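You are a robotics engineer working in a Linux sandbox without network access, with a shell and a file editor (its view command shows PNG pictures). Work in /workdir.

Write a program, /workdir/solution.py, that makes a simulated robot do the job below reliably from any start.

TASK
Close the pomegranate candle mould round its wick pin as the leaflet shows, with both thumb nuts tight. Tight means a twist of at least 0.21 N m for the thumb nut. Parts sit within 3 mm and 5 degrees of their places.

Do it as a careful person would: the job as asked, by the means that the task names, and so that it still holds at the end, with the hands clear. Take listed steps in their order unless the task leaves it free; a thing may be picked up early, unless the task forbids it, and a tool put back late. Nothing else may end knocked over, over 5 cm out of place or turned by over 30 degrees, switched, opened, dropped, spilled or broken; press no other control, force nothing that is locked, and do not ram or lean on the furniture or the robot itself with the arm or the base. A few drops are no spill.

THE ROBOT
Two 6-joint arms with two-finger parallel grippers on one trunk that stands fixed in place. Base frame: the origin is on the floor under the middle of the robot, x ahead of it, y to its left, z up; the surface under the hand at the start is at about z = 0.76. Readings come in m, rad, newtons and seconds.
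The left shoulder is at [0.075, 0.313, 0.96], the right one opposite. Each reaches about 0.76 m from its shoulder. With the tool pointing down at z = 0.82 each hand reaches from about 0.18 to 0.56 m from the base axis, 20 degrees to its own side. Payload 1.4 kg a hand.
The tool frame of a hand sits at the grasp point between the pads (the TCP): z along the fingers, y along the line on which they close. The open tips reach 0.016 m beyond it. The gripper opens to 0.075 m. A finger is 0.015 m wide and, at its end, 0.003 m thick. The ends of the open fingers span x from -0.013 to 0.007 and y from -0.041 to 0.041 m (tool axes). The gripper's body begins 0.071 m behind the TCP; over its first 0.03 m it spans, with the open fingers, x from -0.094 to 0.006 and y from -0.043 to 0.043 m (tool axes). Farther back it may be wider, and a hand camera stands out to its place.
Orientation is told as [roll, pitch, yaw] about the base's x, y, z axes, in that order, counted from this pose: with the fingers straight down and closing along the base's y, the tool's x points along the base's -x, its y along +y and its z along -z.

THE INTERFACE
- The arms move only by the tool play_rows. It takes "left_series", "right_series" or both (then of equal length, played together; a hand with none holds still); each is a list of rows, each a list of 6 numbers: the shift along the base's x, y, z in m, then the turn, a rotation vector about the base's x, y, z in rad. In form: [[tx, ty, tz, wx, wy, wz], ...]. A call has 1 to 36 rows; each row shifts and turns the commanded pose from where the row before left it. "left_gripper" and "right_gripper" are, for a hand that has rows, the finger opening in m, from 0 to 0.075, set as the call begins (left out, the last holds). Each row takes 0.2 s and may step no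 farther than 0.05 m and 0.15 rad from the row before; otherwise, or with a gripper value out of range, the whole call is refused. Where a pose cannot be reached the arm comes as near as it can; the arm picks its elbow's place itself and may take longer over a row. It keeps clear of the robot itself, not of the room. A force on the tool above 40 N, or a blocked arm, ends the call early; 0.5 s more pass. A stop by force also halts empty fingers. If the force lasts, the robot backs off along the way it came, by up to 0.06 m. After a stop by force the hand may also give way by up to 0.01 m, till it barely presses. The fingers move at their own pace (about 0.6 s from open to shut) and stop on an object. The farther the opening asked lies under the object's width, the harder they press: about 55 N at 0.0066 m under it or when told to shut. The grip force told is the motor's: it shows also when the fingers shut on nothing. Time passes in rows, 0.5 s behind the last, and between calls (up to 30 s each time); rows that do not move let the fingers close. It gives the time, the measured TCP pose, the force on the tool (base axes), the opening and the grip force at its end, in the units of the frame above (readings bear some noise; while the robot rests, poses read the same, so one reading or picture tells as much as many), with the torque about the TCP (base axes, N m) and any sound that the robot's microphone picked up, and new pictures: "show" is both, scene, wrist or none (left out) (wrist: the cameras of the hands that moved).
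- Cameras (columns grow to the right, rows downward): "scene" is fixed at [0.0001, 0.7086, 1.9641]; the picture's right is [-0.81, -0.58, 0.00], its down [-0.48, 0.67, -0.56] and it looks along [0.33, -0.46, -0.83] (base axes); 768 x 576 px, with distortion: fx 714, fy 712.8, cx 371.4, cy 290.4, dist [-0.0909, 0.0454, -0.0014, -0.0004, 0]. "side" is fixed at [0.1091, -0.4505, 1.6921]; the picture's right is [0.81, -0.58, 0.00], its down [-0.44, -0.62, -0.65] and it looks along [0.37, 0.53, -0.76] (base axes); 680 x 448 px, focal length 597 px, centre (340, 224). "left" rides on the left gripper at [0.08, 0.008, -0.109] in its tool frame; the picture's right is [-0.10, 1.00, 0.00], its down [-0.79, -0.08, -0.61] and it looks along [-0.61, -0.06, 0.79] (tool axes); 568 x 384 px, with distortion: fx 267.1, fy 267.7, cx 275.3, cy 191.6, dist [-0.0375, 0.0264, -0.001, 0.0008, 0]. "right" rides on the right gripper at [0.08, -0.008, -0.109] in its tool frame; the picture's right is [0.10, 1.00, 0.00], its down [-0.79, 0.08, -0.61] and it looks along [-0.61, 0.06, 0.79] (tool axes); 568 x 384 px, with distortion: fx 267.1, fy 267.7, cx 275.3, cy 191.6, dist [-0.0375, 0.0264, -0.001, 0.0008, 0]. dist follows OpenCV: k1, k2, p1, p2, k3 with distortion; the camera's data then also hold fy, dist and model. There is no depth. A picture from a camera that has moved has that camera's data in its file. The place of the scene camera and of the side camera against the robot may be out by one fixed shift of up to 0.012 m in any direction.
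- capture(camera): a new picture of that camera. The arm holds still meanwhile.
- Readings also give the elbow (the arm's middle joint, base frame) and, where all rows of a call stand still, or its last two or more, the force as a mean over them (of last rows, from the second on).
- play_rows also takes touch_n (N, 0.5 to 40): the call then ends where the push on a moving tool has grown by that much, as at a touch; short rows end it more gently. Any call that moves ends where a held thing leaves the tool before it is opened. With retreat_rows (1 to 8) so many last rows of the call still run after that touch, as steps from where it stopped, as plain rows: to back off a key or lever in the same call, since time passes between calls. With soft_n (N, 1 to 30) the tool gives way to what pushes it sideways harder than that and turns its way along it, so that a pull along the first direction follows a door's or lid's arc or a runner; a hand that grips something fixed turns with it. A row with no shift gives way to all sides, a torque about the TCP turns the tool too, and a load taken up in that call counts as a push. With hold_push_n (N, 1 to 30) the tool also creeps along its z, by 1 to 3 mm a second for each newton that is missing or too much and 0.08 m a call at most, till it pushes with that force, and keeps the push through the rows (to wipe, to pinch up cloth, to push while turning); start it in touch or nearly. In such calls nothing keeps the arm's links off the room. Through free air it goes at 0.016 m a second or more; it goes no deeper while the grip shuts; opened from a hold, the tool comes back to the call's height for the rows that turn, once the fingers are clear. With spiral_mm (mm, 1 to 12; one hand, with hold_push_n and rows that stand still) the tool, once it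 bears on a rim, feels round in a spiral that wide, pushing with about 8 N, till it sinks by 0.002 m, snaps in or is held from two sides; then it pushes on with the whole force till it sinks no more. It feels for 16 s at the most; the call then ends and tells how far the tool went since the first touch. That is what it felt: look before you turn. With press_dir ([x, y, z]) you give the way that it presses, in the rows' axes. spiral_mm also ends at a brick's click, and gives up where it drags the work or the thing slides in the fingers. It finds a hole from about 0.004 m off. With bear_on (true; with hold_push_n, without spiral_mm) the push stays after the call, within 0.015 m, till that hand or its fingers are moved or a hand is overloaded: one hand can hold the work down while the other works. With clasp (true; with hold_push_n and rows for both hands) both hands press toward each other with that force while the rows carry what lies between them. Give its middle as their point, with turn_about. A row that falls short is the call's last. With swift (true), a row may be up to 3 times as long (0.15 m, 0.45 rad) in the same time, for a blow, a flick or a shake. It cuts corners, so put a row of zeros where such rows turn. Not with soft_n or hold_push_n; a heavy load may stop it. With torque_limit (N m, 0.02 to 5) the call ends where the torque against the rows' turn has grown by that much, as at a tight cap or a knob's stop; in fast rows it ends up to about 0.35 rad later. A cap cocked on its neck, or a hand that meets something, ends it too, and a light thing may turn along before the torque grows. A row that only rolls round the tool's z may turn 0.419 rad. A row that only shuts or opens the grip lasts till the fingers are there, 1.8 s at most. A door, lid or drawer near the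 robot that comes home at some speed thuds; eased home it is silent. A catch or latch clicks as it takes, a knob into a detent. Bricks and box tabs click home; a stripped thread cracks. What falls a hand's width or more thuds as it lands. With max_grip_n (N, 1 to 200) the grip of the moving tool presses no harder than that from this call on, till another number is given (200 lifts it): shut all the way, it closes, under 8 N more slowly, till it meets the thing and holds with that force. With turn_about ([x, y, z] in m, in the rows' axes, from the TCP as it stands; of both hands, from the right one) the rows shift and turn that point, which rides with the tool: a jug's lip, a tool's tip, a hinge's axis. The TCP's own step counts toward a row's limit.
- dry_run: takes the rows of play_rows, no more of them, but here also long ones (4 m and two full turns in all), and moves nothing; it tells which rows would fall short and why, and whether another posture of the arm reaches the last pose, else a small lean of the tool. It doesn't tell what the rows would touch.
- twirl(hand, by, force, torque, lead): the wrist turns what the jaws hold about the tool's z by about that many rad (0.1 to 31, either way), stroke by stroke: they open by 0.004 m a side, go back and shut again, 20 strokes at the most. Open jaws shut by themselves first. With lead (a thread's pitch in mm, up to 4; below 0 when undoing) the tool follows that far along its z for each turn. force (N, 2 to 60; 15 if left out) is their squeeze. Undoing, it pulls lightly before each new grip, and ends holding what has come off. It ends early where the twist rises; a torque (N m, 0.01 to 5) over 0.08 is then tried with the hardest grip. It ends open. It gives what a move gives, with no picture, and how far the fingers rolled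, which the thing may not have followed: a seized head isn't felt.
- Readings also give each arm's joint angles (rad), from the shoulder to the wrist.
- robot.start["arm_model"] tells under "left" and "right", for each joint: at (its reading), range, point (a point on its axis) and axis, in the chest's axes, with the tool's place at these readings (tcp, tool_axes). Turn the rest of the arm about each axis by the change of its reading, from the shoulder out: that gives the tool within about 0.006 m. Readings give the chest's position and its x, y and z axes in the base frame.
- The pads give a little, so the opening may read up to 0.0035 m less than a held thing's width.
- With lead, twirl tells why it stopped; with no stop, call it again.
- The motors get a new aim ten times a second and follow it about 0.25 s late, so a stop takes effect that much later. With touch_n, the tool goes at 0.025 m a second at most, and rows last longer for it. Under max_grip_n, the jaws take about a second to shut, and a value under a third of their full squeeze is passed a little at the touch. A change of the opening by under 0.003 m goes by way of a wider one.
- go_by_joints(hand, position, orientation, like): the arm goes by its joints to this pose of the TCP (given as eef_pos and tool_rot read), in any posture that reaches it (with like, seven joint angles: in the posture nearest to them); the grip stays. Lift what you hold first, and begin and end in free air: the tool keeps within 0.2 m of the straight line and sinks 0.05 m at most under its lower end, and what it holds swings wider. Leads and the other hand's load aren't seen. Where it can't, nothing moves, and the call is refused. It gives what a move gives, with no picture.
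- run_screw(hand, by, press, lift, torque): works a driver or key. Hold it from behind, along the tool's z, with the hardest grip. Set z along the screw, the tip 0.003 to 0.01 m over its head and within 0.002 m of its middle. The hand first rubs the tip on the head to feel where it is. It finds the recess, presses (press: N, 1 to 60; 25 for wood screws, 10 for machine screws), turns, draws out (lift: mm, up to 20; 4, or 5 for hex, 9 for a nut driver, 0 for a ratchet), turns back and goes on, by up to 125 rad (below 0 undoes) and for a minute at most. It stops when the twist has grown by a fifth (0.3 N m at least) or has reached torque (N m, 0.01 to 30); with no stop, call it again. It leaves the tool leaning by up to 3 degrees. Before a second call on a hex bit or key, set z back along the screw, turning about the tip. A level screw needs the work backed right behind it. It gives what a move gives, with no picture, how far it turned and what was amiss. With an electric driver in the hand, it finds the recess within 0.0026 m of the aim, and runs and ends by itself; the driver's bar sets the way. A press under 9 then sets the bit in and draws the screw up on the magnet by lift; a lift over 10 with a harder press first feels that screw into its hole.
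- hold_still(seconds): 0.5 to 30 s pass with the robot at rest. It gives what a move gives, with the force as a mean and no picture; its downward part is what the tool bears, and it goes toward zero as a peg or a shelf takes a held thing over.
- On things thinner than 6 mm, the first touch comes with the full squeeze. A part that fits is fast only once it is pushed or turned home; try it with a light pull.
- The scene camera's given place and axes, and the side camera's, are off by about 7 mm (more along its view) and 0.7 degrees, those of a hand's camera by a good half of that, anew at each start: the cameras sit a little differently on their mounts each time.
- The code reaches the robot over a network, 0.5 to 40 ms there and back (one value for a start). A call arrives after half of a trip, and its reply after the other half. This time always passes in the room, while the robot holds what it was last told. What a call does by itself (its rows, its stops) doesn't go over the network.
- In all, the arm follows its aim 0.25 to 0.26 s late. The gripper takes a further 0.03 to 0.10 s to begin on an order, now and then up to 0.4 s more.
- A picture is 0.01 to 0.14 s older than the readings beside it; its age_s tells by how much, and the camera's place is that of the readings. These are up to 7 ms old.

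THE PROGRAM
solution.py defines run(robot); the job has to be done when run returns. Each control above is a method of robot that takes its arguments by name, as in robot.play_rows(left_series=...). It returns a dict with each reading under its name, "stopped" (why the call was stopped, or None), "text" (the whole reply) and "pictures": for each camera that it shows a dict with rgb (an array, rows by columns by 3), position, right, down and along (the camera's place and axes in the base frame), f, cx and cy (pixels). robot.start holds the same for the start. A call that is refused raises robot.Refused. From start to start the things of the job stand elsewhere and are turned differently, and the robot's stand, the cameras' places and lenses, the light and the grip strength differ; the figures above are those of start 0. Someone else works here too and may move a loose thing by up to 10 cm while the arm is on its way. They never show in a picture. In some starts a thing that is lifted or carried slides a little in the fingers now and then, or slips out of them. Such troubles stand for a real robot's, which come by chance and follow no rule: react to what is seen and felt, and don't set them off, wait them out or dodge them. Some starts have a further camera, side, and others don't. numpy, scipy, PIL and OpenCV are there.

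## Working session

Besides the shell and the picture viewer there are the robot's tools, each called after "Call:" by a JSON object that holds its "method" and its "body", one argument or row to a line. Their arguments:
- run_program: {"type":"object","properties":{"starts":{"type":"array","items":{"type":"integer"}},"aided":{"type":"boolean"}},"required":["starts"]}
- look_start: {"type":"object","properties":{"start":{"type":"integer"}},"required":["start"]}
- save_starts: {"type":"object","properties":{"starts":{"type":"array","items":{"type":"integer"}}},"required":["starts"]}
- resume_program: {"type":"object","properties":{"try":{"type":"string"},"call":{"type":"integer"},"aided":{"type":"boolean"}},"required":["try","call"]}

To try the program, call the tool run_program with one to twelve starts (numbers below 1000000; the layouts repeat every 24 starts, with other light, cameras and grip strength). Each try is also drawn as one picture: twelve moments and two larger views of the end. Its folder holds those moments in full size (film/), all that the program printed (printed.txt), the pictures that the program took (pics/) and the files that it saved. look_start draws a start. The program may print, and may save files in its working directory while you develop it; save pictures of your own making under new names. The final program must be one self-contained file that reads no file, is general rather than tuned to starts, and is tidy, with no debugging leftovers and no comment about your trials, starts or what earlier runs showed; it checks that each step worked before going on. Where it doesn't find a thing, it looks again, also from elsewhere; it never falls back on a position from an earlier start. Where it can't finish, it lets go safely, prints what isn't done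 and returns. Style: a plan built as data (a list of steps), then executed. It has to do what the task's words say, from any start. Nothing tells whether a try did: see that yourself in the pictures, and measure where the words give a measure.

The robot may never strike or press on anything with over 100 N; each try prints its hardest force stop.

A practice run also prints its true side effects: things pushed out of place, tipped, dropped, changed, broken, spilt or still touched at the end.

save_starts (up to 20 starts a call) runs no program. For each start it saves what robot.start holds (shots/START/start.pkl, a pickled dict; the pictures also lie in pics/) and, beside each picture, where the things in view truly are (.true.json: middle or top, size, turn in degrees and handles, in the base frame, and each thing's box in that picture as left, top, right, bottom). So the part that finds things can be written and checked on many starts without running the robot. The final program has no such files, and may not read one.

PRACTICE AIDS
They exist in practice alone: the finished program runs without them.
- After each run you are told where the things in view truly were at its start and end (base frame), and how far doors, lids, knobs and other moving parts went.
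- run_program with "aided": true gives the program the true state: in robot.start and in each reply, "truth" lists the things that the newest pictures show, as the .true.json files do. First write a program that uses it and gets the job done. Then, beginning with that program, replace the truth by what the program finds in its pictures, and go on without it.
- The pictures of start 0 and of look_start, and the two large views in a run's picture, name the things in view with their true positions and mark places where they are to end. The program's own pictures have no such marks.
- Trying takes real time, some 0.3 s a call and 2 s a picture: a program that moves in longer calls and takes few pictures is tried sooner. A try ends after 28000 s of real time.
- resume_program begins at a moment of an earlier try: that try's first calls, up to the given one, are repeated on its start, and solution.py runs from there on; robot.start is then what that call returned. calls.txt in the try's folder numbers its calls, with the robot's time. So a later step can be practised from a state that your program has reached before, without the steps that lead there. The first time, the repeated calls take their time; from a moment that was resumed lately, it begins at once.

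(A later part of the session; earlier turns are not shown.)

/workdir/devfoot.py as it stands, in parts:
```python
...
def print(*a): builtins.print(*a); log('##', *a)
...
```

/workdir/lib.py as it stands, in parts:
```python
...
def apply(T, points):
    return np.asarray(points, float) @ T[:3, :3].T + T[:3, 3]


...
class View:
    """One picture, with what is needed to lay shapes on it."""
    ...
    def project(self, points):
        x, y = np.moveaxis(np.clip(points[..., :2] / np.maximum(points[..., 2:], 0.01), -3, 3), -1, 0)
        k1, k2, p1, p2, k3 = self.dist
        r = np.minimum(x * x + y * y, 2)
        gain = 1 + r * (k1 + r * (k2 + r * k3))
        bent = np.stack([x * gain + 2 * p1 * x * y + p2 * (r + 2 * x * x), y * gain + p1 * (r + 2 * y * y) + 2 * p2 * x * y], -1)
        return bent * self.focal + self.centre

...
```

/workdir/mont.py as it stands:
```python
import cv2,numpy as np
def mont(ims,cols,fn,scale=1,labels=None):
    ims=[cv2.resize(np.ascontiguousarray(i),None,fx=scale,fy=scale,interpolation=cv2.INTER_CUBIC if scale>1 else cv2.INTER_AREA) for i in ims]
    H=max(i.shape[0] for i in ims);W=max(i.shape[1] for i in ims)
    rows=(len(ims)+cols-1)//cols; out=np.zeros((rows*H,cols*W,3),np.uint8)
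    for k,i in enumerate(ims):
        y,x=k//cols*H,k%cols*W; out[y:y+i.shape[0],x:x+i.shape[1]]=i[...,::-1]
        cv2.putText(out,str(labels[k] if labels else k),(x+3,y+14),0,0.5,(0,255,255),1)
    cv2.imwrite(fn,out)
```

Call:
{"method": "run_program", "body": {
  "starts": [240,241,242,243,244,245,246,247,248,249,250,251]
}}

```text
start 240: the program ran to its end; ended at 1162 s after 598 calls; force stops 0; side effects: none; picture: runs/034_start240/film.png
truly, at the start (base frame, m): mould clamp plate middle [0.455, 0.072, 0.803], turned -72.0 degrees; lower mould half middle [0.559, 0.291, 0.786], turned 146.0 degrees; wick pin middle [0.55, 0.372, 0.816], turned -90.0 degrees; upper mould half middle [0.475, -0.09, 0.784], turned 172.0 degrees; thumb nut middle [0.561, -0.245, 0.778], turned -61.0 degrees; thumb nut middle [0.635, -0.217, 0.778], turned -33.0 degrees; sponge middle [0.225, -0.53, 0.776]; candle snuffer middle [0.257, -0.67, 0.775], turned 174.0 degrees; trivet middle [0.45, -0.61, 0.769], turned -85.0 degrees; craft stick middle [0.47, 0.585, 0.761], turned -92.0 degrees; craft stick middle [0.483, 0.574, 0.761], turned -92.0 degrees; craft stick middle [0.497, 0.591, 0.761], turned -90.0 degrees; lower mould board middle [0.489, 0.37, 0.775], turned -90.0 degrees; craft stick middle [0.512, 0.569, 0.761], turned -88.0 degrees; steel wax pitcher middle [0.613, -0.426, 0.808], turned 60.0 degrees; craft stick middle [0.537, 0.597, 0.761], turned -81.0 degrees
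truly, at the end (base frame, m): mould clamp plate middle [0.455, 0.073, 0.803], turned -72.0 degrees; lower mould half middle [0.455, 0.073, 0.791], turned 108.0 degrees; wick pin middle [0.454, 0.071, 0.818], turned -122.0 degrees; upper mould half middle [0.455, 0.073, 0.823], turned -72.0 degrees; thumb nut middle [0.44, 0.116, 0.847], turned 172.0 degrees; thumb nut middle [0.469, 0.029, 0.847], turned -131.0 degrees; sponge middle [0.225, -0.53, 0.776]; lower mould board middle [0.489, 0.37, 0.775], turned -90.0 degrees; trivet middle [0.45, -0.61, 0.769], turned -85.0 degrees; craft stick middle [0.47, 0.585, 0.761], turned -92.0 degrees; candle snuffer middle [0.257, -0.67, 0.775], turned 174.0 degrees; craft stick middle [0.483, 0.574, 0.761], turned -92.0 degrees; craft stick middle [0.512, 0.569, 0.761], turned -88.0 degrees; craft stick middle [0.497, 0.591, 0.761], turned -90.0 degrees; steel wax pitcher middle [0.613, -0.426, 0.808], turned 60.0 degrees; craft stick middle [0.537, 0.597, 0.761], turned -81.0 degrees
truly, parts that move: left hot plate heat dial turns from 210 (shut) to 0 (open) degrees: 210 at the start, 210 to 210 on the way, 210 at the end
The wick pin stands within 1.8 degrees of upright.
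The thumb nut holds against 0.48 N m.
The thumb nut holds against 0.42 N m.
The thumb nut holds against 0.50 N m.
The wick pin stands within 2.8 degrees of upright.
The mould is closed and both thumb nuts are tight.

start 241: the program ran to its end; ended at 1754 s after 1032 calls; force stops 0; side effects: none; picture: runs/034_start241/film.png
truly, at the start (base frame, m): mould clamp plate middle [0.447, 0.057, 0.803], turned 179.0 degrees; lower mould half middle [0.437, 0.326, 0.786], turned 20.0 degrees; wick pin middle [0.543, 0.264, 0.816], turned -98.0 degrees; upper mould half middle [0.435, -0.146, 0.784], turned 59.0 degrees; thumb nut middle [0.649, -0.332, 0.769], turned -65.0 degrees; thumb nut middle [0.617, -0.204, 0.778], turned 155.0 degrees; sponge middle [0.225, -0.63, 0.776]; lower mould board middle [0.483, 0.272, 0.775], turned -98.0 degrees; candle snuffer middle [0.257, -0.77, 0.775], turned 174.0 degrees; trivet middle [0.45, -0.71, 0.769], turned -85.0 degrees; upper mould board middle [0.51, -0.24, 0.764], turned -90.0 degrees; steel wax pitcher middle [0.613, -0.526, 0.808], turned 60.0 degrees; craft stick middle [0.483, 0.474, 0.761], turned -92.0 degrees
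truly, at the end (base frame, m): mould clamp plate middle [0.447, 0.053, 0.803], turned -175.0 degrees; lower mould half middle [0.447, 0.053, 0.791], turned 5.0 degrees; wick pin middle [0.444, 0.053, 0.818], turned -125.0 degrees; upper mould half middle [0.447, 0.053, 0.823], turned -175.0 degrees; thumb nut middle [0.697, -0.334, 0.769], turned -99.0 degrees; thumb nut middle [0.401, 0.048, 0.853], turned -112.0 degrees; sponge middle [0.225, -0.63, 0.776]; craft stick middle [0.47, 0.485, 0.761], turned -92.0 degrees; craft stick middle [0.483, 0.474, 0.761], turned -92.0 degrees; craft stick middle [0.497, 0.491, 0.761], turned -90.0 degrees; craft stick middle [0.512, 0.469, 0.761], turned -88.0 degrees; lower mould board middle [0.483, 0.272, 0.775], turned -98.0 degrees; craft stick middle [0.537, 0.497, 0.761], turned -81.0 degrees; upper mould board middle [0.51, -0.24, 0.764], turned -90.0 degrees; craft stick middle [0.582, 0.465, 0.761], turned -66.0 degrees; trivet middle [0.45, -0.71, 0.769], turned -85.0 degrees
truly, parts that move: kitchen scale tare button slides from 0 (shut) to 2 (open) mm: -0 at the start, -0 to -0 on the way, -0 at the end; left hot plate heat dial turns from 210 (shut) to 0 (open) degrees: 210 at the start, 210 to 210 on the way, 210 at the end; right hot plate heat dial turns from 210 (shut) to 0 (open) degrees: 210 at the start, 210 to 210 on the way, 210 at the end
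The wick pin stands within 3.2 degrees of upright.
To start the first thumb nut: the thumb nut doesn't catch its thread.
To start the first thumb nut: the thumb nut doesn't catch its thread.
To start the second thumb nut: the thumb nut slipped out of the fingers.
To start the second thumb nut: the thumb nut is nowhere to be seen.
To start the second thumb nut: the thumb nut is nowhere to be seen.
To start the second thumb nut: the thumb nut is nowhere to be seen.
To start the second thumb nut: the thumb nut is nowhere to be seen.
To start the second thumb nut: the thumb nut is nowhere to be seen.
To start the second thumb nut: the thumb nut is nowhere to be seen.
To start the second thumb nut: the thumb nut is nowhere to be seen.
Not done: start the second thumb nut; tighten the first thumb nut; tighten the second thumb nut; make sure that the first thumb nut is still tight; leave the wick pin upright.

start 242: the program ran to its end; ended at 1154 s after 596 calls; force stops 0; side effects: none; picture: runs/034_start242/film.png
truly, at the start (base frame, m): mould clamp plate middle [0.474, 0.041, 0.803], turned -82.0 degrees; lower mould half middle [0.381, 0.225, 0.786], turned 105.0 degrees; wick pin middle [0.532, 0.277, 0.816], turned -92.0 degrees; upper mould half middle [0.422, -0.219, 0.784], turned -155.0 degrees; thumb nut middle [0.644, -0.328, 0.778], turned -91.0 degrees; thumb nut middle [0.546, -0.103, 0.769], turned -114.0 degrees; sponge middle [0.225, -0.63, 0.776]; lower mould board middle [0.472, 0.278, 0.775], turned -92.0 degrees; candle snuffer middle [0.258, -0.77, 0.775], turned 174.0 degrees; trivet middle [0.45, -0.71, 0.769], turned -85.0 degrees; upper mould board middle [0.534, -0.267, 0.764], turned -91.0 degrees; steel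 wax pitcher middle [0.613, -0.526, 0.808], turned 60.0 degrees
truly, at the end (base frame, m): mould clamp plate middle [0.474, 0.042, 0.803], turned -82.0 degrees; lower mould half middle [0.474, 0.041, 0.791], turned 98.0 degrees; wick pin middle [0.475, 0.039, 0.818], turned -122.0 degrees; upper mould half middle [0.474, 0.042, 0.823], turned -82.0 degrees; thumb nut middle [0.467, 0.087, 0.847], turned -178.0 degrees; thumb nut middle [0.48, -0.004, 0.847], turned 101.0 degrees; craft stick middle [0.47, 0.485, 0.761], turned -92.0 degrees; sponge middle [0.225, -0.63, 0.776]; craft stick middle [0.482, 0.474, 0.761], turned -91.0 degrees; craft stick middle [0.497, 0.491, 0.761], turned -90.0 degrees; lower mould board middle [0.472, 0.278, 0.775], turned -92.0 degrees; craft stick middle [0.512, 0.469, 0.761], turned -88.0 degrees; craft stick middle [0.537, 0.497, 0.761], turned -81.0 degrees; upper mould board middle [0.534, -0.267, 0.764], turned -91.0 degrees; craft stick middle [0.582, 0.465, 0.761], turned -66.0 degrees; steel wax pitcher middle [0.613, -0.526, 0.808], turned 60.0 degrees
truly, parts that move: left hot plate heat dial turns from 210 (shut) to 0 (open) degrees: 210 at the start, 210 to 210 on the way, 210 at the end; kitchen scale tare button slides from 0 (shut) to 2 (open) mm: -0 at the start, -0 to -0 on the way, -0 at the end
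The wick pin stands within 2.8 degrees of upright.
The thumb nut holds against 0.41 N m.
The thumb nut holds against 0.40 N m.
The thumb nut holds against 0.39 N m.
The wick pin stands within 3.0 degrees of upright.
The mould is closed and both thumb nuts are tight.

start 243: the program ran to its end; ended at 1333 s after 710 calls; force stops 0; side effects: none; picture: runs/034_start243/film.png
truly, at the start (base frame, m): mould clamp plate middle [0.455, 0.069, 0.803], turned -92.0 degrees; lower mould half middle [0.406, 0.265, 0.786], turned -16.0 degrees; wick pin middle [0.573, 0.321, 0.816], turned -77.0 degrees; upper mould half middle [0.482, -0.105, 0.784], turned -56.0 degrees; thumb nut middle [0.574, -0.287, 0.778], turned 34.0 degrees; thumb nut middle [0.507, -0.228, 0.778], turned -101.0 degrees; sponge middle [0.225, -0.58, 0.776]; lower mould board middle [0.514, 0.306, 0.775], turned -77.0 degrees; trivet middle [0.45, -0.66, 0.769], turned -85.0 degrees; candle snuffer middle [0.257, -0.72, 0.775], turned 174.0 degrees; steel wax pitcher middle [0.613, -0.476, 0.808], turned 60.0 degrees; upper mould board middle [0.513, -0.211, 0.764], turned -103.0 degrees
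truly, at the end (base frame, m): mould clamp plate middle [0.456, 0.069, 0.803], turned -92.0 degrees; lower mould half middle [0.456, 0.07, 0.791], turned -92.0 degrees; wick pin middle [0.456, 0.071, 0.818], turned -112.0 degrees; upper mould half middle [0.456, 0.069, 0.823], turned -92.0 degrees; thumb nut middle [0.458, 0.115, 0.847], turned -103.0 degrees; thumb nut middle [0.454, 0.023, 0.847], turned 106.0 degrees; sponge middle [0.225, -0.58, 0.776]; craft stick middle [0.47, 0.535, 0.761], turned -92.0 degrees; craft stick middle [0.483, 0.524, 0.761], turned -92.0 degrees; craft stick middle [0.497, 0.541, 0.761], turned -90.0 degrees; craft stick middle [0.512, 0.519, 0.761], turned -88.0 degrees; lower mould board middle [0.514, 0.306, 0.775], turned -77.0 degrees; craft stick middle [0.537, 0.547, 0.761], turned -81.0 degrees; trivet middle [0.45, -0.66, 0.769], turned -85.0 degrees; upper mould board middle [0.513, -0.211, 0.764], turned -103.0 degrees; candle snuffer middle [0.257, -0.72, 0.775], turned 174.0 degrees
truly, parts that move: left hot plate heat dial turns from 210 (shut) to 0 (open) degrees: 210 at the start, 210 to 210 on the way, 210 at the end; right hot plate heat dial turns from 210 (shut) to 0 (open) degrees: 210 at the start, 210 to 210 on the way, 210 at the end
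The wick pin stands within 2.9 degrees of upright.
The thumb nut holds against 0.42 N m.
The thumb nut holds against 0.40 N m.
The thumb nut holds against 0.46 N m.
The wick pin stands within 2.6 degrees of upright.
The mould is closed and both thumb nuts are tight.

start 244: the program ran to its end; ended at 1354 s after 695 calls; force stops 0; side effects: none; picture: runs/034_start244/film.png
truly, at the start (base frame, m): mould clamp plate middle [0.451, 0.046, 0.803], turned -101.0 degrees; lower mould half middle [0.633, 0.243, 0.786], turned -86.0 degrees; wick pin middle [0.569, 0.276, 0.815], turned -91.0 degrees; upper mould half middle [0.641, -0.263, 0.784], turned -8.0 degrees; thumb nut middle [0.536, -0.359, 0.769], turned 51.0 degrees; thumb nut middle [0.517, -0.13, 0.778], turned -111.0 degrees; craft stick middle [0.47, 0.485, 0.761], turned -92.0 degrees; upper mould board middle [0.516, -0.223, 0.764], turned -90.0 degrees; craft stick middle [0.483, 0.474, 0.761], turned -92.0 degrees; craft stick middle [0.497, 0.491, 0.761], turned -90.0 degrees; craft stick middle [0.512, 0.469, 0.761], turned -88.0 degrees; craft stick middle [0.537, 0.497, 0.761], turned -81.0 degrees; lower mould board middle [0.508, 0.276, 0.775], turned -91.0 degrees; craft stick middle [0.582, 0.465, 0.761], turned -66.0 degrees; kitchen scale middle [0.25, 0.83, 0.769], turned -90.0 degrees
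truly, at the end (base frame, m): mould clamp plate middle [0.451, 0.047, 0.803], turned -102.0 degrees; lower mould half middle [0.451, 0.047, 0.791], turned -101.0 degrees; wick pin middle [0.451, 0.046, 0.818], turned -115.0 degrees; upper mould half middle [0.451, 0.046, 0.823], turned -101.0 degrees; thumb nut middle [0.46, 0.092, 0.847], turned -99.0 degrees; thumb nut middle [0.442, 0.001, 0.847], turned 106.0 degrees; craft stick middle [0.47, 0.485, 0.761], turned -92.0 degrees; sponge middle [0.225, -0.63, 0.776]; craft stick middle [0.483, 0.474, 0.761], turned -92.0 degrees; craft stick middle [0.497, 0.491, 0.761], turned -90.0 degrees; craft stick middle [0.512, 0.469, 0.761], turned -88.0 degrees; craft stick middle [0.537, 0.497, 0.761], turned -81.0 degrees; lower mould board middle [0.509, 0.277, 0.775], turned -91.0 degrees; upper mould board middle [0.516, -0.223, 0.764], turned -90.0 degrees; craft stick middle [0.582, 0.465, 0.761], turned -66.0 degrees; steel wax pitcher middle [0.613, -0.526, 0.808], turned 60.0 degrees
truly, parts that move: kitchen scale tare button slides from 0 (shut) to 2 (open) mm: -0 at the start, -0 to -0 on the way, -0 at the end; left hot plate heat dial turns from 210 (shut) to 0 (open) degrees: 210 at the start, 210 to 210 on the way, 210 at the end
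To put the lower half over the studs: the lower mould half isn't where it was.
The wick pin stands within 2.9 degrees of upright.
The thumb nut holds against 0.50 N m.
The thumb nut holds against 0.44 N m.
The thumb nut holds against 0.49 N m.
The wick pin stands within 1.4 degrees of upright.
The mould is closed and both thumb nuts are tight.

start 245: the program ran to its end; ended at 1193 s after 628 calls; force stops 0; side effects: none; picture: runs/034_start245/film.png
truly, at the start (base frame, m): mould clamp plate middle [0.43, 0.063, 0.803], turned -170.0 degrees; lower mould half middle [0.546, 0.326, 0.786], turned -88.0 degrees; wick pin middle [0.57, 0.244, 0.816], turned -90.0 degrees; upper mould half middle [0.624, -0.333, 0.784], turned -125.0 degrees; thumb nut middle [0.55, -0.303, 0.778], turned -86.0 degrees; thumb nut middle [0.65, -0.17, 0.778], turned -77.0 degrees; sponge middle [0.225, -0.63, 0.776]; craft stick middle [0.47, 0.485, 0.761], turned -92.0 degrees; craft stick middle [0.483, 0.474, 0.761], turned -92.0 degrees; craft stick middle [0.497, 0.491, 0.761], turned -90.0 degrees; craft stick middle [0.512, 0.469, 0.761], turned -88.0 degrees; craft stick middle [0.537, 0.497, 0.761], turned -81.0 degrees; trivet middle [0.45, -0.71, 0.769], turned -85.0 degrees; candle snuffer middle [0.257, -0.77, 0.775], turned 174.0 degrees; kitchen scale tare button middle [0.164, 0.775, 0.779], slid to -0.0 (shut 0.0, open 0.002); upper mould board middle [0.527, -0.245, 0.764], turned -93.0 degrees
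truly, at the end (base frame, m): mould clamp plate middle [0.43, 0.064, 0.803], turned -170.0 degrees; lower mould half middle [0.431, 0.064, 0.791], turned 11.0 degrees; wick pin middle [0.429, 0.065, 0.818], turned -123.0 degrees; upper mould half middle [0.43, 0.064, 0.823], turned -170.0 degrees; thumb nut middle [0.475, 0.072, 0.847], turned 130.0 degrees; thumb nut middle [0.385, 0.056, 0.847], turned -169.0 degrees; craft stick middle [0.47, 0.485, 0.761], turned -92.0 degrees; craft stick middle [0.483, 0.474, 0.761], turned -92.0 degrees; sponge middle [0.225, -0.63, 0.776]; craft stick middle [0.497, 0.491, 0.761], turned -90.0 degrees; craft stick middle [0.512, 0.469, 0.761], turned -88.0 degrees; craft stick middle [0.537, 0.497, 0.761], turned -81.0 degrees; upper mould board middle [0.527, -0.245, 0.764], turned -93.0 degrees; lower mould board middle [0.509, 0.243, 0.775], turned -90.0 degrees; craft stick middle [0.582, 0.465, 0.761], turned -66.0 degrees; steel wax pitcher middle [0.613, -0.526, 0.808], turned 60.0 degrees
truly, parts that move: kitchen scale tare button slides from 0 (shut) to 2 (open) mm: -0 at the start, -0 to -0 on the way, -0 at the end; left hot plate heat dial turns from 210 (shut) to 0 (open) degrees: 210 at the start, 210 to 210 on the way, 210 at the end
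The wick pin stands within 3.1 degrees of upright.
The thumb nut holds against 0.45 N m.
The thumb nut holds against 0.39 N m.
The thumb nut holds against 0.45 N m.
The wick pin stands within 1.8 degrees of upright.
The mould is closed and both thumb nuts are tight.

start 246: the program ran to its end; ended at 1539 s after 871 calls; force stops 0; side effects: none; picture: runs/034_start246/film.png
truly, at the start (base frame, m): mould clamp plate middle [0.442, 0.024, 0.803], turned -90.0 degrees; lower mould half middle [0.494, 0.176, 0.786], turned 23.0 degrees; wick pin middle [0.528, 0.28, 0.816], turned -83.0 degrees; upper mould half middle [0.47, -0.32, 0.784], turned 14.0 degrees; thumb nut middle [0.635, -0.172, 0.778], turned -7.0 degrees; thumb nut middle [0.694, -0.266, 0.769], turned -121.0 degrees; sponge middle [0.225, -0.63, 0.776]; craft stick middle [0.47, 0.485, 0.761], turned -92.0 degrees; craft stick middle [0.482, 0.474, 0.761], turned -91.0 degrees; craft stick middle [0.497, 0.491, 0.761], turned -90.0 degrees; craft stick middle [0.512, 0.469, 0.761], turned -88.0 degrees; craft stick middle [0.537, 0.497, 0.761], turned -81.0 degrees; lower mould board middle [0.468, 0.271, 0.775], turned -82.0 degrees; trivet middle [0.45, -0.71, 0.769], turned -85.0 degrees; candle snuffer middle [0.258, -0.77, 0.775], turned 174.0 degrees; upper mould board middle [0.526, -0.249, 0.764], turned -77.0 degrees
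truly, at the end (base frame, m): mould clamp plate middle [0.442, 0.024, 0.803], turned -90.0 degrees; lower mould half middle [0.442, 0.024, 0.791], turned -90.0 degrees; wick pin middle [0.441, 0.024, 0.818], turned -120.0 degrees; upper mould half middle [0.443, 0.024, 0.823], turned -90.0 degrees; thumb nut middle [0.442, -0.022, 0.853], turned -35.0 degrees; thumb nut middle [0.691, -0.269, 0.769], turned -114.0 degrees; sponge middle [0.225, -0.63, 0.776]; craft stick middle [0.47, 0.485, 0.761], turned -92.0 degrees; craft stick middle [0.482, 0.474, 0.761], turned -91.0 degrees; craft stick middle [0.497, 0.491, 0.761], turned -90.0 degrees; lower mould board middle [0.468, 0.271, 0.775], turned -82.0 degrees; craft stick middle [0.512, 0.469, 0.761], turned -88.0 degrees; craft stick middle [0.537, 0.497, 0.761], turned -81.0 degrees; craft stick middle [0.582, 0.465, 0.761], turned -66.0 degrees; upper mould board middle [0.526, -0.249, 0.764], turned -77.0 degrees; trivet middle [0.45, -0.71, 0.769], turned -85.0 degrees
truly, parts that move: kitchen scale tare button slides from 0 (shut) to 2 (open) mm: -0 at the start, -0 to -0 on the way, -0 at the end; left hot plate heat dial turns from 210 (shut) to 0 (open) degrees: 210 at the start, 210 to 210 on the way, 210 at the end; right hot plate heat dial turns from 210 (shut) to 0 (open) degrees: 210 at the start, 210 to 210 on the way, 210 at the end
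To find the parts: the thumb nut is nowhere to be seen.
To find the parts: the thumb nut is nowhere to be seen.
To find the parts: the thumb nut is nowhere to be seen.
The wick pin stands within 2.3 degrees of upright.
To start the second thumb nut: the thumb nut slipped out of the fingers.
To start the second thumb nut: the thumb nut is nowhere to be seen.
To start the second thumb nut: the thumb nut is nowhere to be seen.
To start the second thumb nut: the thumb nut is nowhere to be seen.
To start the second thumb nut: the thumb nut is nowhere to be seen.
To start the second thumb nut: the thumb nut is nowhere to be seen.
To start the second thumb nut: the thumb nut is nowhere to be seen.
To start the second thumb nut: the thumb nut is nowhere to be seen.
Not done: start the second thumb nut; tighten the first thumb nut; tighten the second thumb nut; make sure that the first thumb nut is still tight; leave the wick pin upright.

start 247: the program ran to its end; ended at 1301 s after 690 calls; force stops 0; side effects: none; picture: runs/034_start247/film.png
truly, at the start (base frame, m): mould clamp plate middle [0.447, -0.019, 0.803], turned -98.0 degrees; lower mould half middle [0.609, 0.299, 0.786], turned -130.0 degrees; wick pin middle [0.568, 0.216, 0.816], turned -91.0 degrees; upper mould half middle [0.401, -0.182, 0.783], turned 152.0 degrees; thumb nut middle [0.54, -0.362, 0.778], turned 62.0 degrees; thumb nut middle [0.593, -0.1, 0.769], turned 159.0 degrees; craft stick middle [0.47, 0.435, 0.761], turned -92.0 degrees; craft stick middle [0.483, 0.424, 0.761], turned -92.0 degrees; sponge middle [0.225, -0.68, 0.776]; craft stick middle [0.497, 0.441, 0.761], turned -90.0 degrees; craft stick middle [0.512, 0.419, 0.761], turned -88.0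 degrees; craft stick middle [0.537, 0.447, 0.761], turned -81.0 degrees; kitchen scale tare button middle [0.164, 0.725, 0.779], slid to -0.0 (shut 0.0, open 0.002); craft stick middle [0.582, 0.415, 0.761], turned -66.0 degrees; lower mould board middle [0.507, 0.216, 0.775], turned -91.0 degrees; kitchen scale middle [0.25, 0.78, 0.769], turned -90.0 degrees
truly, at the end (base frame, m): mould clamp plate middle [0.447, -0.019, 0.803], turned -98.0 degrees; lower mould half middle [0.447, -0.018, 0.791], turned 81.0 degrees; wick pin middle [0.447, -0.019, 0.818], turned -116.0 degrees; upper mould half middle [0.447, -0.018, 0.823], turned -98.0 degrees; thumb nut middle [0.453, 0.027, 0.847], turned -75.0 degrees; thumb nut middle [0.44, -0.064, 0.847], turned 34.0 degrees; craft stick middle [0.47, 0.435, 0.761], turned -92.0 degrees; craft stick middle [0.483, 0.424, 0.761], turned -92.0 degrees; craft stick middle [0.497, 0.441, 0.761], turned -90.0 degrees; craft stick middle [0.512, 0.419, 0.761], turned -88.0 degrees; sponge middle [0.225, -0.68, 0.776]; craft stick middle [0.537, 0.447, 0.761], turned -81.0 degrees; upper mould board middle [0.526, -0.271, 0.764], turned -91.0 degrees; craft stick middle [0.582, 0.415, 0.761], turned -66.0 degrees; lower mould board middle [0.507, 0.216, 0.775], turned -91.0 degrees; kitchen scale tare button middle [0.164, 0.725, 0.779], slid to -0.0 (shut 0.0, open 0.002)
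truly, parts that move: kitchen scale tare button slides from 0 (shut) to 2 (open) mm: -0 at the start, -0 to -0 on the way, -0 at the end; left hot plate heat dial turns from 210 (shut) to 0 (open) degrees: 210 at the start, 210 to 210 on the way, 210 at the end
The wick pin stands within 2.7 degrees of upright.
To start the second thumb nut: the thumb nut slipped out of the fingers.
The thumb nut holds against 0.39 N m.
The thumb nut holds against 0.45 N m.
The thumb nut holds against 0.41 N m.
The wick pin stands within 0.3 degrees of upright.
The mould is closed and both thumb nuts are tight.

start 248: the program ran to its end; ended at 1177 s after 622 calls; force stops 0; side effects: none; picture: runs/034_start248/film.png
truly, at the start (base frame, m): mould clamp plate middle [0.455, -0.052, 0.803], turned -64.0 degrees; lower mould half middle [0.465, 0.238, 0.786], turned 0.0 degrees; wick pin middle [0.508, 0.191, 0.816], turned -85.0 degrees; upper mould half middle [0.458, -0.435, 0.784], turned -138.0 degrees; thumb nut middle [0.574, -0.137, 0.769], turned -56.0 degrees; thumb nut middle [0.539, -0.202, 0.769], turned 101.0 degrees; craft stick middle [0.47, 0.385, 0.761], turned -92.0 degrees; craft stick middle [0.483, 0.374, 0.761], turned -92.0 degrees; craft stick middle [0.497, 0.391, 0.761], turned -90.0 degrees; sponge middle [0.225, -0.73, 0.776]; kitchen scale middle [0.25, 0.73, 0.769], turned -90.0 degrees; craft stick middle [0.512, 0.369, 0.761], turned -88.0 degrees; craft stick middle [0.537, 0.397, 0.761], turned -81.0 degrees; upper mould board middle [0.519, -0.362, 0.764], turned -86.0 degrees; wax pellet tub middle [0.445, 0.74, 0.815], turned -70.0 degrees; lower mould board middle [0.448, 0.185, 0.775], turned -85.0 degrees
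truly, at the end (base frame, m): mould clamp plate middle [0.456, -0.052, 0.803], turned -63.0 degrees; lower mould half middle [0.456, -0.052, 0.791], turned -63.0 degrees; wick pin middle [0.455, -0.05, 0.818], turned -67.0 degrees; upper mould half middle [0.457, -0.053, 0.823], turned -63.0 degrees; thumb nut middle [0.435, -0.011, 0.847], turned 170.0 degrees; thumb nut middle [0.477, -0.093, 0.847], turned 45.0 degrees; craft stick middle [0.47, 0.385, 0.761], turned -92.0 degrees; craft stick middle [0.483, 0.374, 0.761], turned -92.0 degrees; craft stick middle [0.497, 0.391, 0.761], turned -90.0 degrees; upper mould board middle [0.519, -0.362, 0.764], turned -86.0 degrees; craft stick middle [0.512, 0.369, 0.761], turned -88.0 degrees; craft stick middle [0.537, 0.397, 0.761], turned -81.0 degrees; lower mould board middle [0.448, 0.185, 0.775], turned -85.0 degrees; sponge middle [0.225, -0.73, 0.776]; kitchen scale middle [0.25, 0.73, 0.769], turned -90.0 degrees; craft stick middle [0.582, 0.365, 0.761], turned -66.0 degrees
truly, parts that move: kitchen scale tare button slides from 0 (shut) to 2 (open) mm: -0 at the start, -0 to -0 on the way, -0 at the end; left hot plate heat dial turns from 210 (shut) to 0 (open) degrees: 210 at the start, 210 to 210 on the way, 210 at the end
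The wick pin stands within 2.3 degrees of upright.
To start the first thumb nut: the thumb nut isn't where it was.
The thumb nut holds against 0.44 N m.
The thumb nut holds against 0.49 N m.
The thumb nut holds against 0.45 N m.
The wick pin stands within 3.2 degrees of upright.
The mould is closed and both thumb nuts are tight.

start 249: the program ran to its end; ended at 1218 s after 626 calls; force stops 0; side effects: none; picture: runs/034_start249/film.png
truly, at the start (base frame, m): mould clamp plate middle [0.456, 0.043, 0.803], turned -83.0 degrees; lower mould half middle [0.372, 0.234, 0.786], turned -113.0 degrees; wick pin middle [0.549, 0.307, 0.816], turned -93.0 degrees; upper mould half middle [0.471, -0.131, 0.784], turned -42.0 degrees; thumb nut middle [0.584, -0.315, 0.769], turned 91.0 degrees; thumb nut middle [0.582, -0.148, 0.778], turned 179.0 degrees; sponge middle [0.225, -0.58, 0.776]; lower mould board middle [0.488, 0.31, 0.775], turned -93.0 degrees; candle snuffer middle [0.258, -0.72, 0.775], turned 174.0 degrees; trivet middle [0.45, -0.66, 0.769], turned -85.0 degrees; steel wax pitcher middle [0.613, -0.476, 0.808], turned 60.0 degrees
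truly, at the end (base frame, m): mould clamp plate middle [0.457, 0.043, 0.803], turned -83.0 degrees; lower mould half middle [0.457, 0.043, 0.791], turned 97.0 degrees; wick pin middle [0.456, 0.044, 0.818], turned -135.0 degrees; upper mould half middle [0.458, 0.043, 0.823], turned -83.0 degrees; thumb nut middle [0.451, 0.089, 0.847], turned 3.0 degrees; thumb nut middle [0.462, -0.003, 0.847], turned 58.0 degrees; sponge middle [0.225, -0.58, 0.776]; craft stick middle [0.47, 0.535, 0.761], turned -92.0 degrees; lower mould board middle [0.488, 0.31, 0.775], turned -93.0 degrees; craft stick middle [0.482, 0.524, 0.761], turned -91.0 degrees; craft stick middle [0.497, 0.541, 0.761], turned -90.0 degrees; craft stick middle [0.512, 0.519, 0.761], turned -88.0 degrees; craft stick middle [0.537, 0.547, 0.761], turned -81.0 degrees; trivet middle [0.45, -0.66, 0.769], turned -85.0 degrees; candle snuffer middle [0.258, -0.72, 0.775], turned 174.0 degrees; craft stick middle [0.582, 0.515, 0.761], turned -66.0 degrees
truly, parts that move: left hot plate heat dial turns from 210 (shut) to 0 (open) degrees: 210 at the start, 210 to 210 on the way, 210 at the end; right hot plate heat dial turns from 210 (shut) to 0 (open) degrees: 210 at the start, 210 to 210 on the way, 210 at the end
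The wick pin stands within 3.3 degrees of upright.
The thumb nut holds against 0.39 N m.
The thumb nut holds against 0.40 N m.
The thumb nut holds against 0.44 N m.
The wick pin stands within 1.8 degrees of upright.
The mould is closed and both thumb nuts are tight.

start 250: the program ran to its end; ended at 1259 s after 650 calls; force stops 0; side effects: none; picture: runs/034_start250/film.png
truly, at the start (base frame, m): mould clamp plate middle [0.452, -0.012, 0.803], turned -96.0 degrees; lower mould half middle [0.461, 0.285, 0.786], turned 2.0 degrees; wick pin middle [0.561, 0.206, 0.816], turned -86.0 degrees; upper mould half middle [0.375, -0.268, 0.783], turned -110.0 degrees; thumb nut middle [0.558, -0.348, 0.778], turned -59.0 degrees; thumb nut middle [0.556, -0.078, 0.769], turned 97.0 degrees; craft stick middle [0.47, 0.435, 0.761], turned -92.0 degrees; craft stick middle [0.483, 0.424, 0.761], turned -92.0 degrees; craft stick middle [0.497, 0.441, 0.761], turned -90.0 degrees; upper mould board middle [0.512, -0.268, 0.764], turned -94.0 degrees; craft stick middle [0.512, 0.419, 0.761], turned -88.0 degrees; craft stick middle [0.537, 0.447, 0.761], turned -81.0 degrees; kitchen scale tare button middle [0.164, 0.725, 0.779], slid to -0.0 (shut 0.0, open 0.002); craft stick middle [0.582, 0.415, 0.761], turned -66.0 degrees; kitchen scale middle [0.25, 0.78, 0.769], turned -90.0 degrees; lower mould board middle [0.5, 0.201, 0.775], turned -86.0 degrees
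truly, at the end (base frame, m): mould clamp plate middle [0.452, -0.012, 0.803], turned -97.0 degrees; lower mould half middle [0.453, -0.012, 0.791], turned -97.0 degrees; wick pin middle [0.452, -0.013, 0.818], turned -117.0 degrees; upper mould half middle [0.453, -0.012, 0.823], turned -97.0 degrees; thumb nut middle [0.458, 0.034, 0.847], turned -93.0 degrees; thumb nut middle [0.447, -0.057, 0.847], turned -30.0 degrees; craft stick middle [0.47, 0.435, 0.761], turned -92.0 degrees; craft stick middle [0.483, 0.424, 0.761], turned -92.0 degrees; craft stick middle [0.497, 0.441, 0.761], turned -90.0 degrees; craft stick middle [0.512, 0.419, 0.761], turned -88.0 degrees; craft stick middle [0.537, 0.447, 0.761], turned -81.0 degrees; upper mould board middle [0.512, -0.268, 0.764], turned -94.0 degrees; sponge middle [0.225, -0.68, 0.776]; kitchen scale tare button middle [0.164, 0.725, 0.779], slid to -0.0 (shut 0.0, open 0.002); craft stick middle [0.582, 0.415, 0.761], turned -66.0 degrees; lower mould board middle [0.5, 0.201, 0.775], turned -86.0 degrees
truly, parts that move: kitchen scale tare button slides from 0 (shut) to 2 (open) mm: -0 at the start, -0 to -0 on the way, -0 at the end; left hot plate heat dial turns from 210 (shut) to 0 (open) degrees: 210 at the start, 210 to 210 on the way, 210 at the end
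The wick pin stands within 1.6 degrees of upright.
The thumb nut holds against 0.43 N m.
The thumb nut holds against 0.39 N m.
The thumb nut holds against 0.46 N m.
The wick pin stands within 1.9 degrees of upright.
The mould is closed and both thumb nuts are tight.

start 251: the program ran to its end; ended at 1168 s after 609 calls; force stops 0; side effects: none; picture: runs/034_start251/film.png
truly, at the start (base frame, m): mould clamp plate middle [0.444, -0.097, 0.803], turned -71.0 degrees; lower mould half middle [0.415, 0.224, 0.786], turned -38.0 degrees; wick pin middle [0.573, 0.143, 0.816], turned -99.0 degrees; upper mould half middle [0.388, -0.255, 0.783], turned -12.0 degrees; thumb nut middle [0.526, -0.223, 0.772], turned 58.0 degrees; thumb nut middle [0.505, -0.428, 0.778], turned -55.0 degrees; upper mould board middle [0.51, -0.34, 0.764], turned -90.0 degrees; lower mould board middle [0.513, 0.152, 0.775], turned -99.0 degrees; craft stick middle [0.483, 0.374, 0.761], turned -92.0 degrees; craft stick middle [0.47, 0.385, 0.761], turned -92.0 degrees; craft stick middle [0.512, 0.369, 0.761], turned -88.0 degrees
truly, at the end (base frame, m): mould clamp plate middle [0.443, -0.097, 0.803], turned -71.0 degrees; lower mould half middle [0.443, -0.097, 0.791], turned -71.0 degrees; wick pin middle [0.443, -0.097, 0.818], turned -127.0 degrees; upper mould half middle [0.444, -0.096, 0.823], turned -71.0 degrees; thumb nut middle [0.428, -0.053, 0.847], turned 19.0 degrees; thumb nut middle [0.459, -0.14, 0.847], turned -161.0 degrees; craft stick middle [0.47, 0.385, 0.761], turned -92.0 degrees; craft stick middle [0.483, 0.374, 0.761], turned -92.0 degrees; craft stick middle [0.497, 0.391, 0.761], turned -90.0 degrees; craft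 stick middle [0.512, 0.369, 0.761], turned -88.0 degrees; craft stick middle [0.537, 0.397, 0.761], turned -81.0 degrees; upper mould board middle [0.51, -0.34, 0.764], turned -90.0 degrees; sponge middle [0.225, -0.73, 0.776]; craft stick middle [0.582, 0.365, 0.761], turned -66.0 degrees; lower mould board middle [0.513, 0.152, 0.775], turned -99.0 degrees; steel wax pitcher middle [0.613, -0.626, 0.808], turned 60.0 degrees
truly, parts that move: left hot plate heat dial turns from 210 (shut) to 0 (open) degrees: 210 at the start, 210 to 210 on the way, 210 at the end; kitchen scale tare button slides from 0 (shut) to 2 (open) mm: -0 at the start, -0 to -0 on the way, -0 at the end
The wick pin stands within 2.7 degrees of upright.
The thumb nut holds against 0.40 N m.
The thumb nut holds against 0.40 N m.
The thumb nut holds against 0.45 N m.
The wick pin stands within 0.5 degrees of upright.
The mould is closed and both thumb nuts are tight.
```

```bash
cd /workdir; ls runs/034_start246 runs/034_start246/pics | head -20; ls runs/034_start246/pics | wc -l; head -5 runs/034_start246/calls.txt | cut -c1-200; ls runs/034_start246/pics/*.json | sed -n 30p | xargs cat | head -c 900
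```

```text
runs/034_start246:
calls.txt
film
film.png
pics
printed.txt
solution.py

runs/034_start246/pics:
000_left.json
000_left.png
000_right.json
000_right.png
000_scene.json
000_scene.png
000_side.json
000_side.png
001_left.json
001_left.png
002_right.json
484
1 0.1 s capture
2 0.4 s capture
3 6.6 s play_rows
4 7.3 s play_rows
5 7.3 s capture
{"position": [0.5819, -0.3777, 0.914], "right": [-0.7179, 0.6928, -0.0678], "down": [-0.073, 0.0219, 0.9971], "along": [0.6923, 0.7209, 0.0349], "f": 267.1, "cx": 275.3, "cy": 191.6, "fy": 267.7, "dist": [-0.0375, 0.0264, -0.001, 0.0008, 0], "model": "radial", "age_s": 0.035}
```

```bash
cd /workdir; cat > n1.py <<'E'
import sys,glob,json,cv2,numpy as np
from lib import *
from mont import mont
def load(f):
    p=json.load(open(f)); p['rgb']=cv2.imread(f[:-5]+'.png')[...,::-1].copy(); return View(p)
if __name__=='__main__':
    run,lo,hi=sys.argv[1],int(sys.argv[2]),int(sys.argv[3]); P=np.array(list(map(float,sys.argv[4:7])))
    ims,tags=[],[]
    for f in sorted(glob.glob(f'runs/{run}/pics/*_[lr]*.json'),key=lambda f:int(f.split('/')[-1].split('_')[0])):
        n=int(f.split('/')[-1].split('_')[0])
        if not lo<=n<=hi: continue
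        v=load(f); c=apply(inv(v.camera),P); u=v.project(c)
        if c[2]<.05 or norm(c)>.45 or (u<0).any() or (u>v.size).any(): continue
        im=v.rgb.copy(); cv2.circle(im,tuple(u.astype(int)),30,(0,255,0),1)
        ims.append(im[::-1,::-1].copy()); tags.append('%d d%.2f'%(n,norm(c)))
    print(tags); mont(ims[:12],4,'v/a.png',.68,tags[:12])
E
python3 n1.py 034_start246 14 60 .694 -.266 .769
```

```text
[]Traceback (most recent call last):
  File "/workdir/n1.py", line 16, in <module>
    print(tags); mont(ims[:12],4,'v/a.png',.68,tags[:12])
                 ~~~~^^^^^^^^^^^^^^^^^^^^^^^^^^^^^^^^^^^^
  File "/workdir/mont.py", line 4, in mont
    H=max(i.shape[0] for i in ims);W=max(i.shape[1] for i in ims)
ValueError: max() iterable argument is empty
```

View /workdir/v/a.png

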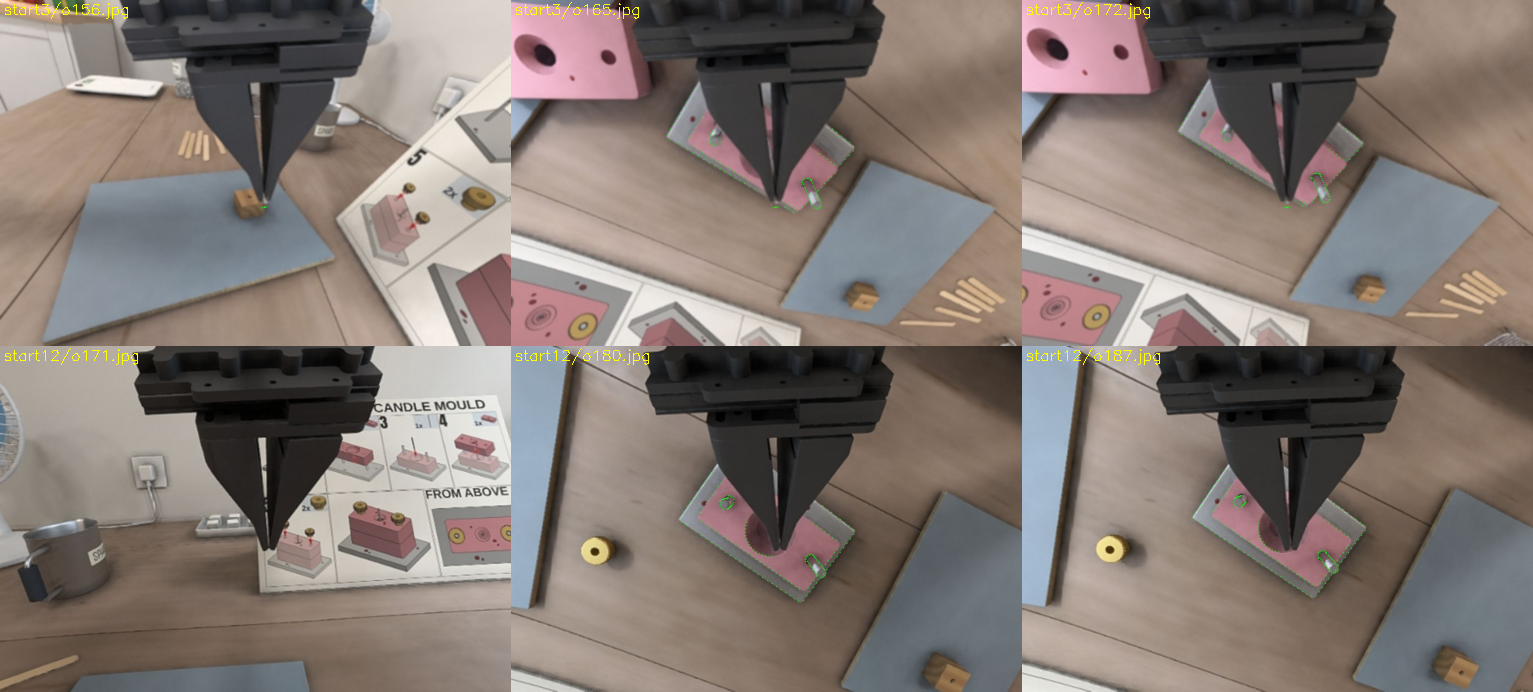

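```bash
cd /workdir; python3 n1.py 034_start246 40 260 .694 -.266 .769
```

```text
['71 d0.39', '75 d0.39', '79 d0.21', '92 d0.39', '96 d0.21', '103 d0.35', '106 d0.26', '116 d0.39', '119 d0.21', '126 d0.34', '130 d0.36', '173 d0.38', '177 d0.21', '183 d0.26', '186 d0.42', '229 d0.38', '232 d0.22', '238 d0.42', '242 d0.29']
```

View /workdir/v/a.png

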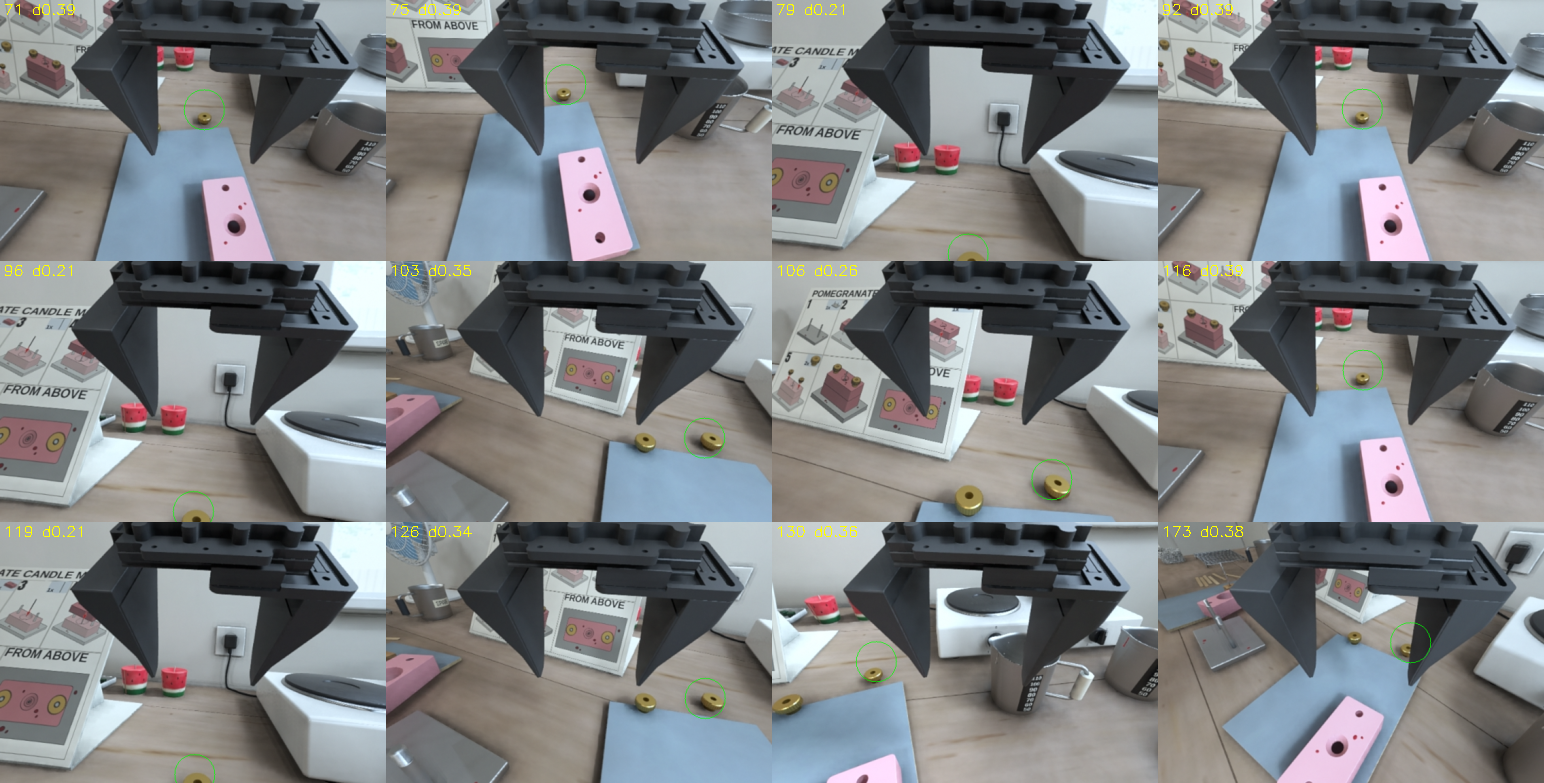

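```bash
cd /workdir; cat > n2.py <<'E'
import sys,glob,json,cv2,numpy as np
from n1 import *
def near(run,P,d):
    out=[]
    for f in sorted(glob.glob(f'runs/{run}/pics/*_[lr]*.json'),key=lambda f:int(f.split('/')[-1].split('_')[0])):
        p=json.load(open(f))
        if norm(np.array(p['position'])-P)<d: out.append(f)
    return out
a=near('034_start246',(.694,-.266,.769),.2); b=near('034_start241',(.67,-.332,.769),.2); c=near('034_start241',(.40,.05,.85),.17)
for x in (a,b,c): print([f.split('/')[-1][:-5] for f in x])
E
python3 n2.py
```

```text
['537_right', '540_right', '543_right']
['745_right', '748_right', '751_right', '770_right', '815_right', '911_right', '959_right', '1007_right', '1055_right']
['005_left', '009_left', '017_left', '020_left', '024_left', '034_right', '042_right', '045_right', '049_right', '111_left', '126_left', '129_left', '158_left', '170_left', '174_left', '177_left', '224_left', '227_left', '230_left', '247_left', '259_left', '262_left', '290_right', '307_right', '325_right', '342_right', '359_right', '376_right', '393_right', '410_right', '426_right', '443_right', '460_right', '479_right', '487_right', '504_right', '521_right', '537_right', '554_right', '571_right', '587_right', '604_right', '620_right', '637_right', '654_right', '695_left', '698_left', '717_left', '725_left', '844_left', '875_right', '988_left', '1019_right']
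```

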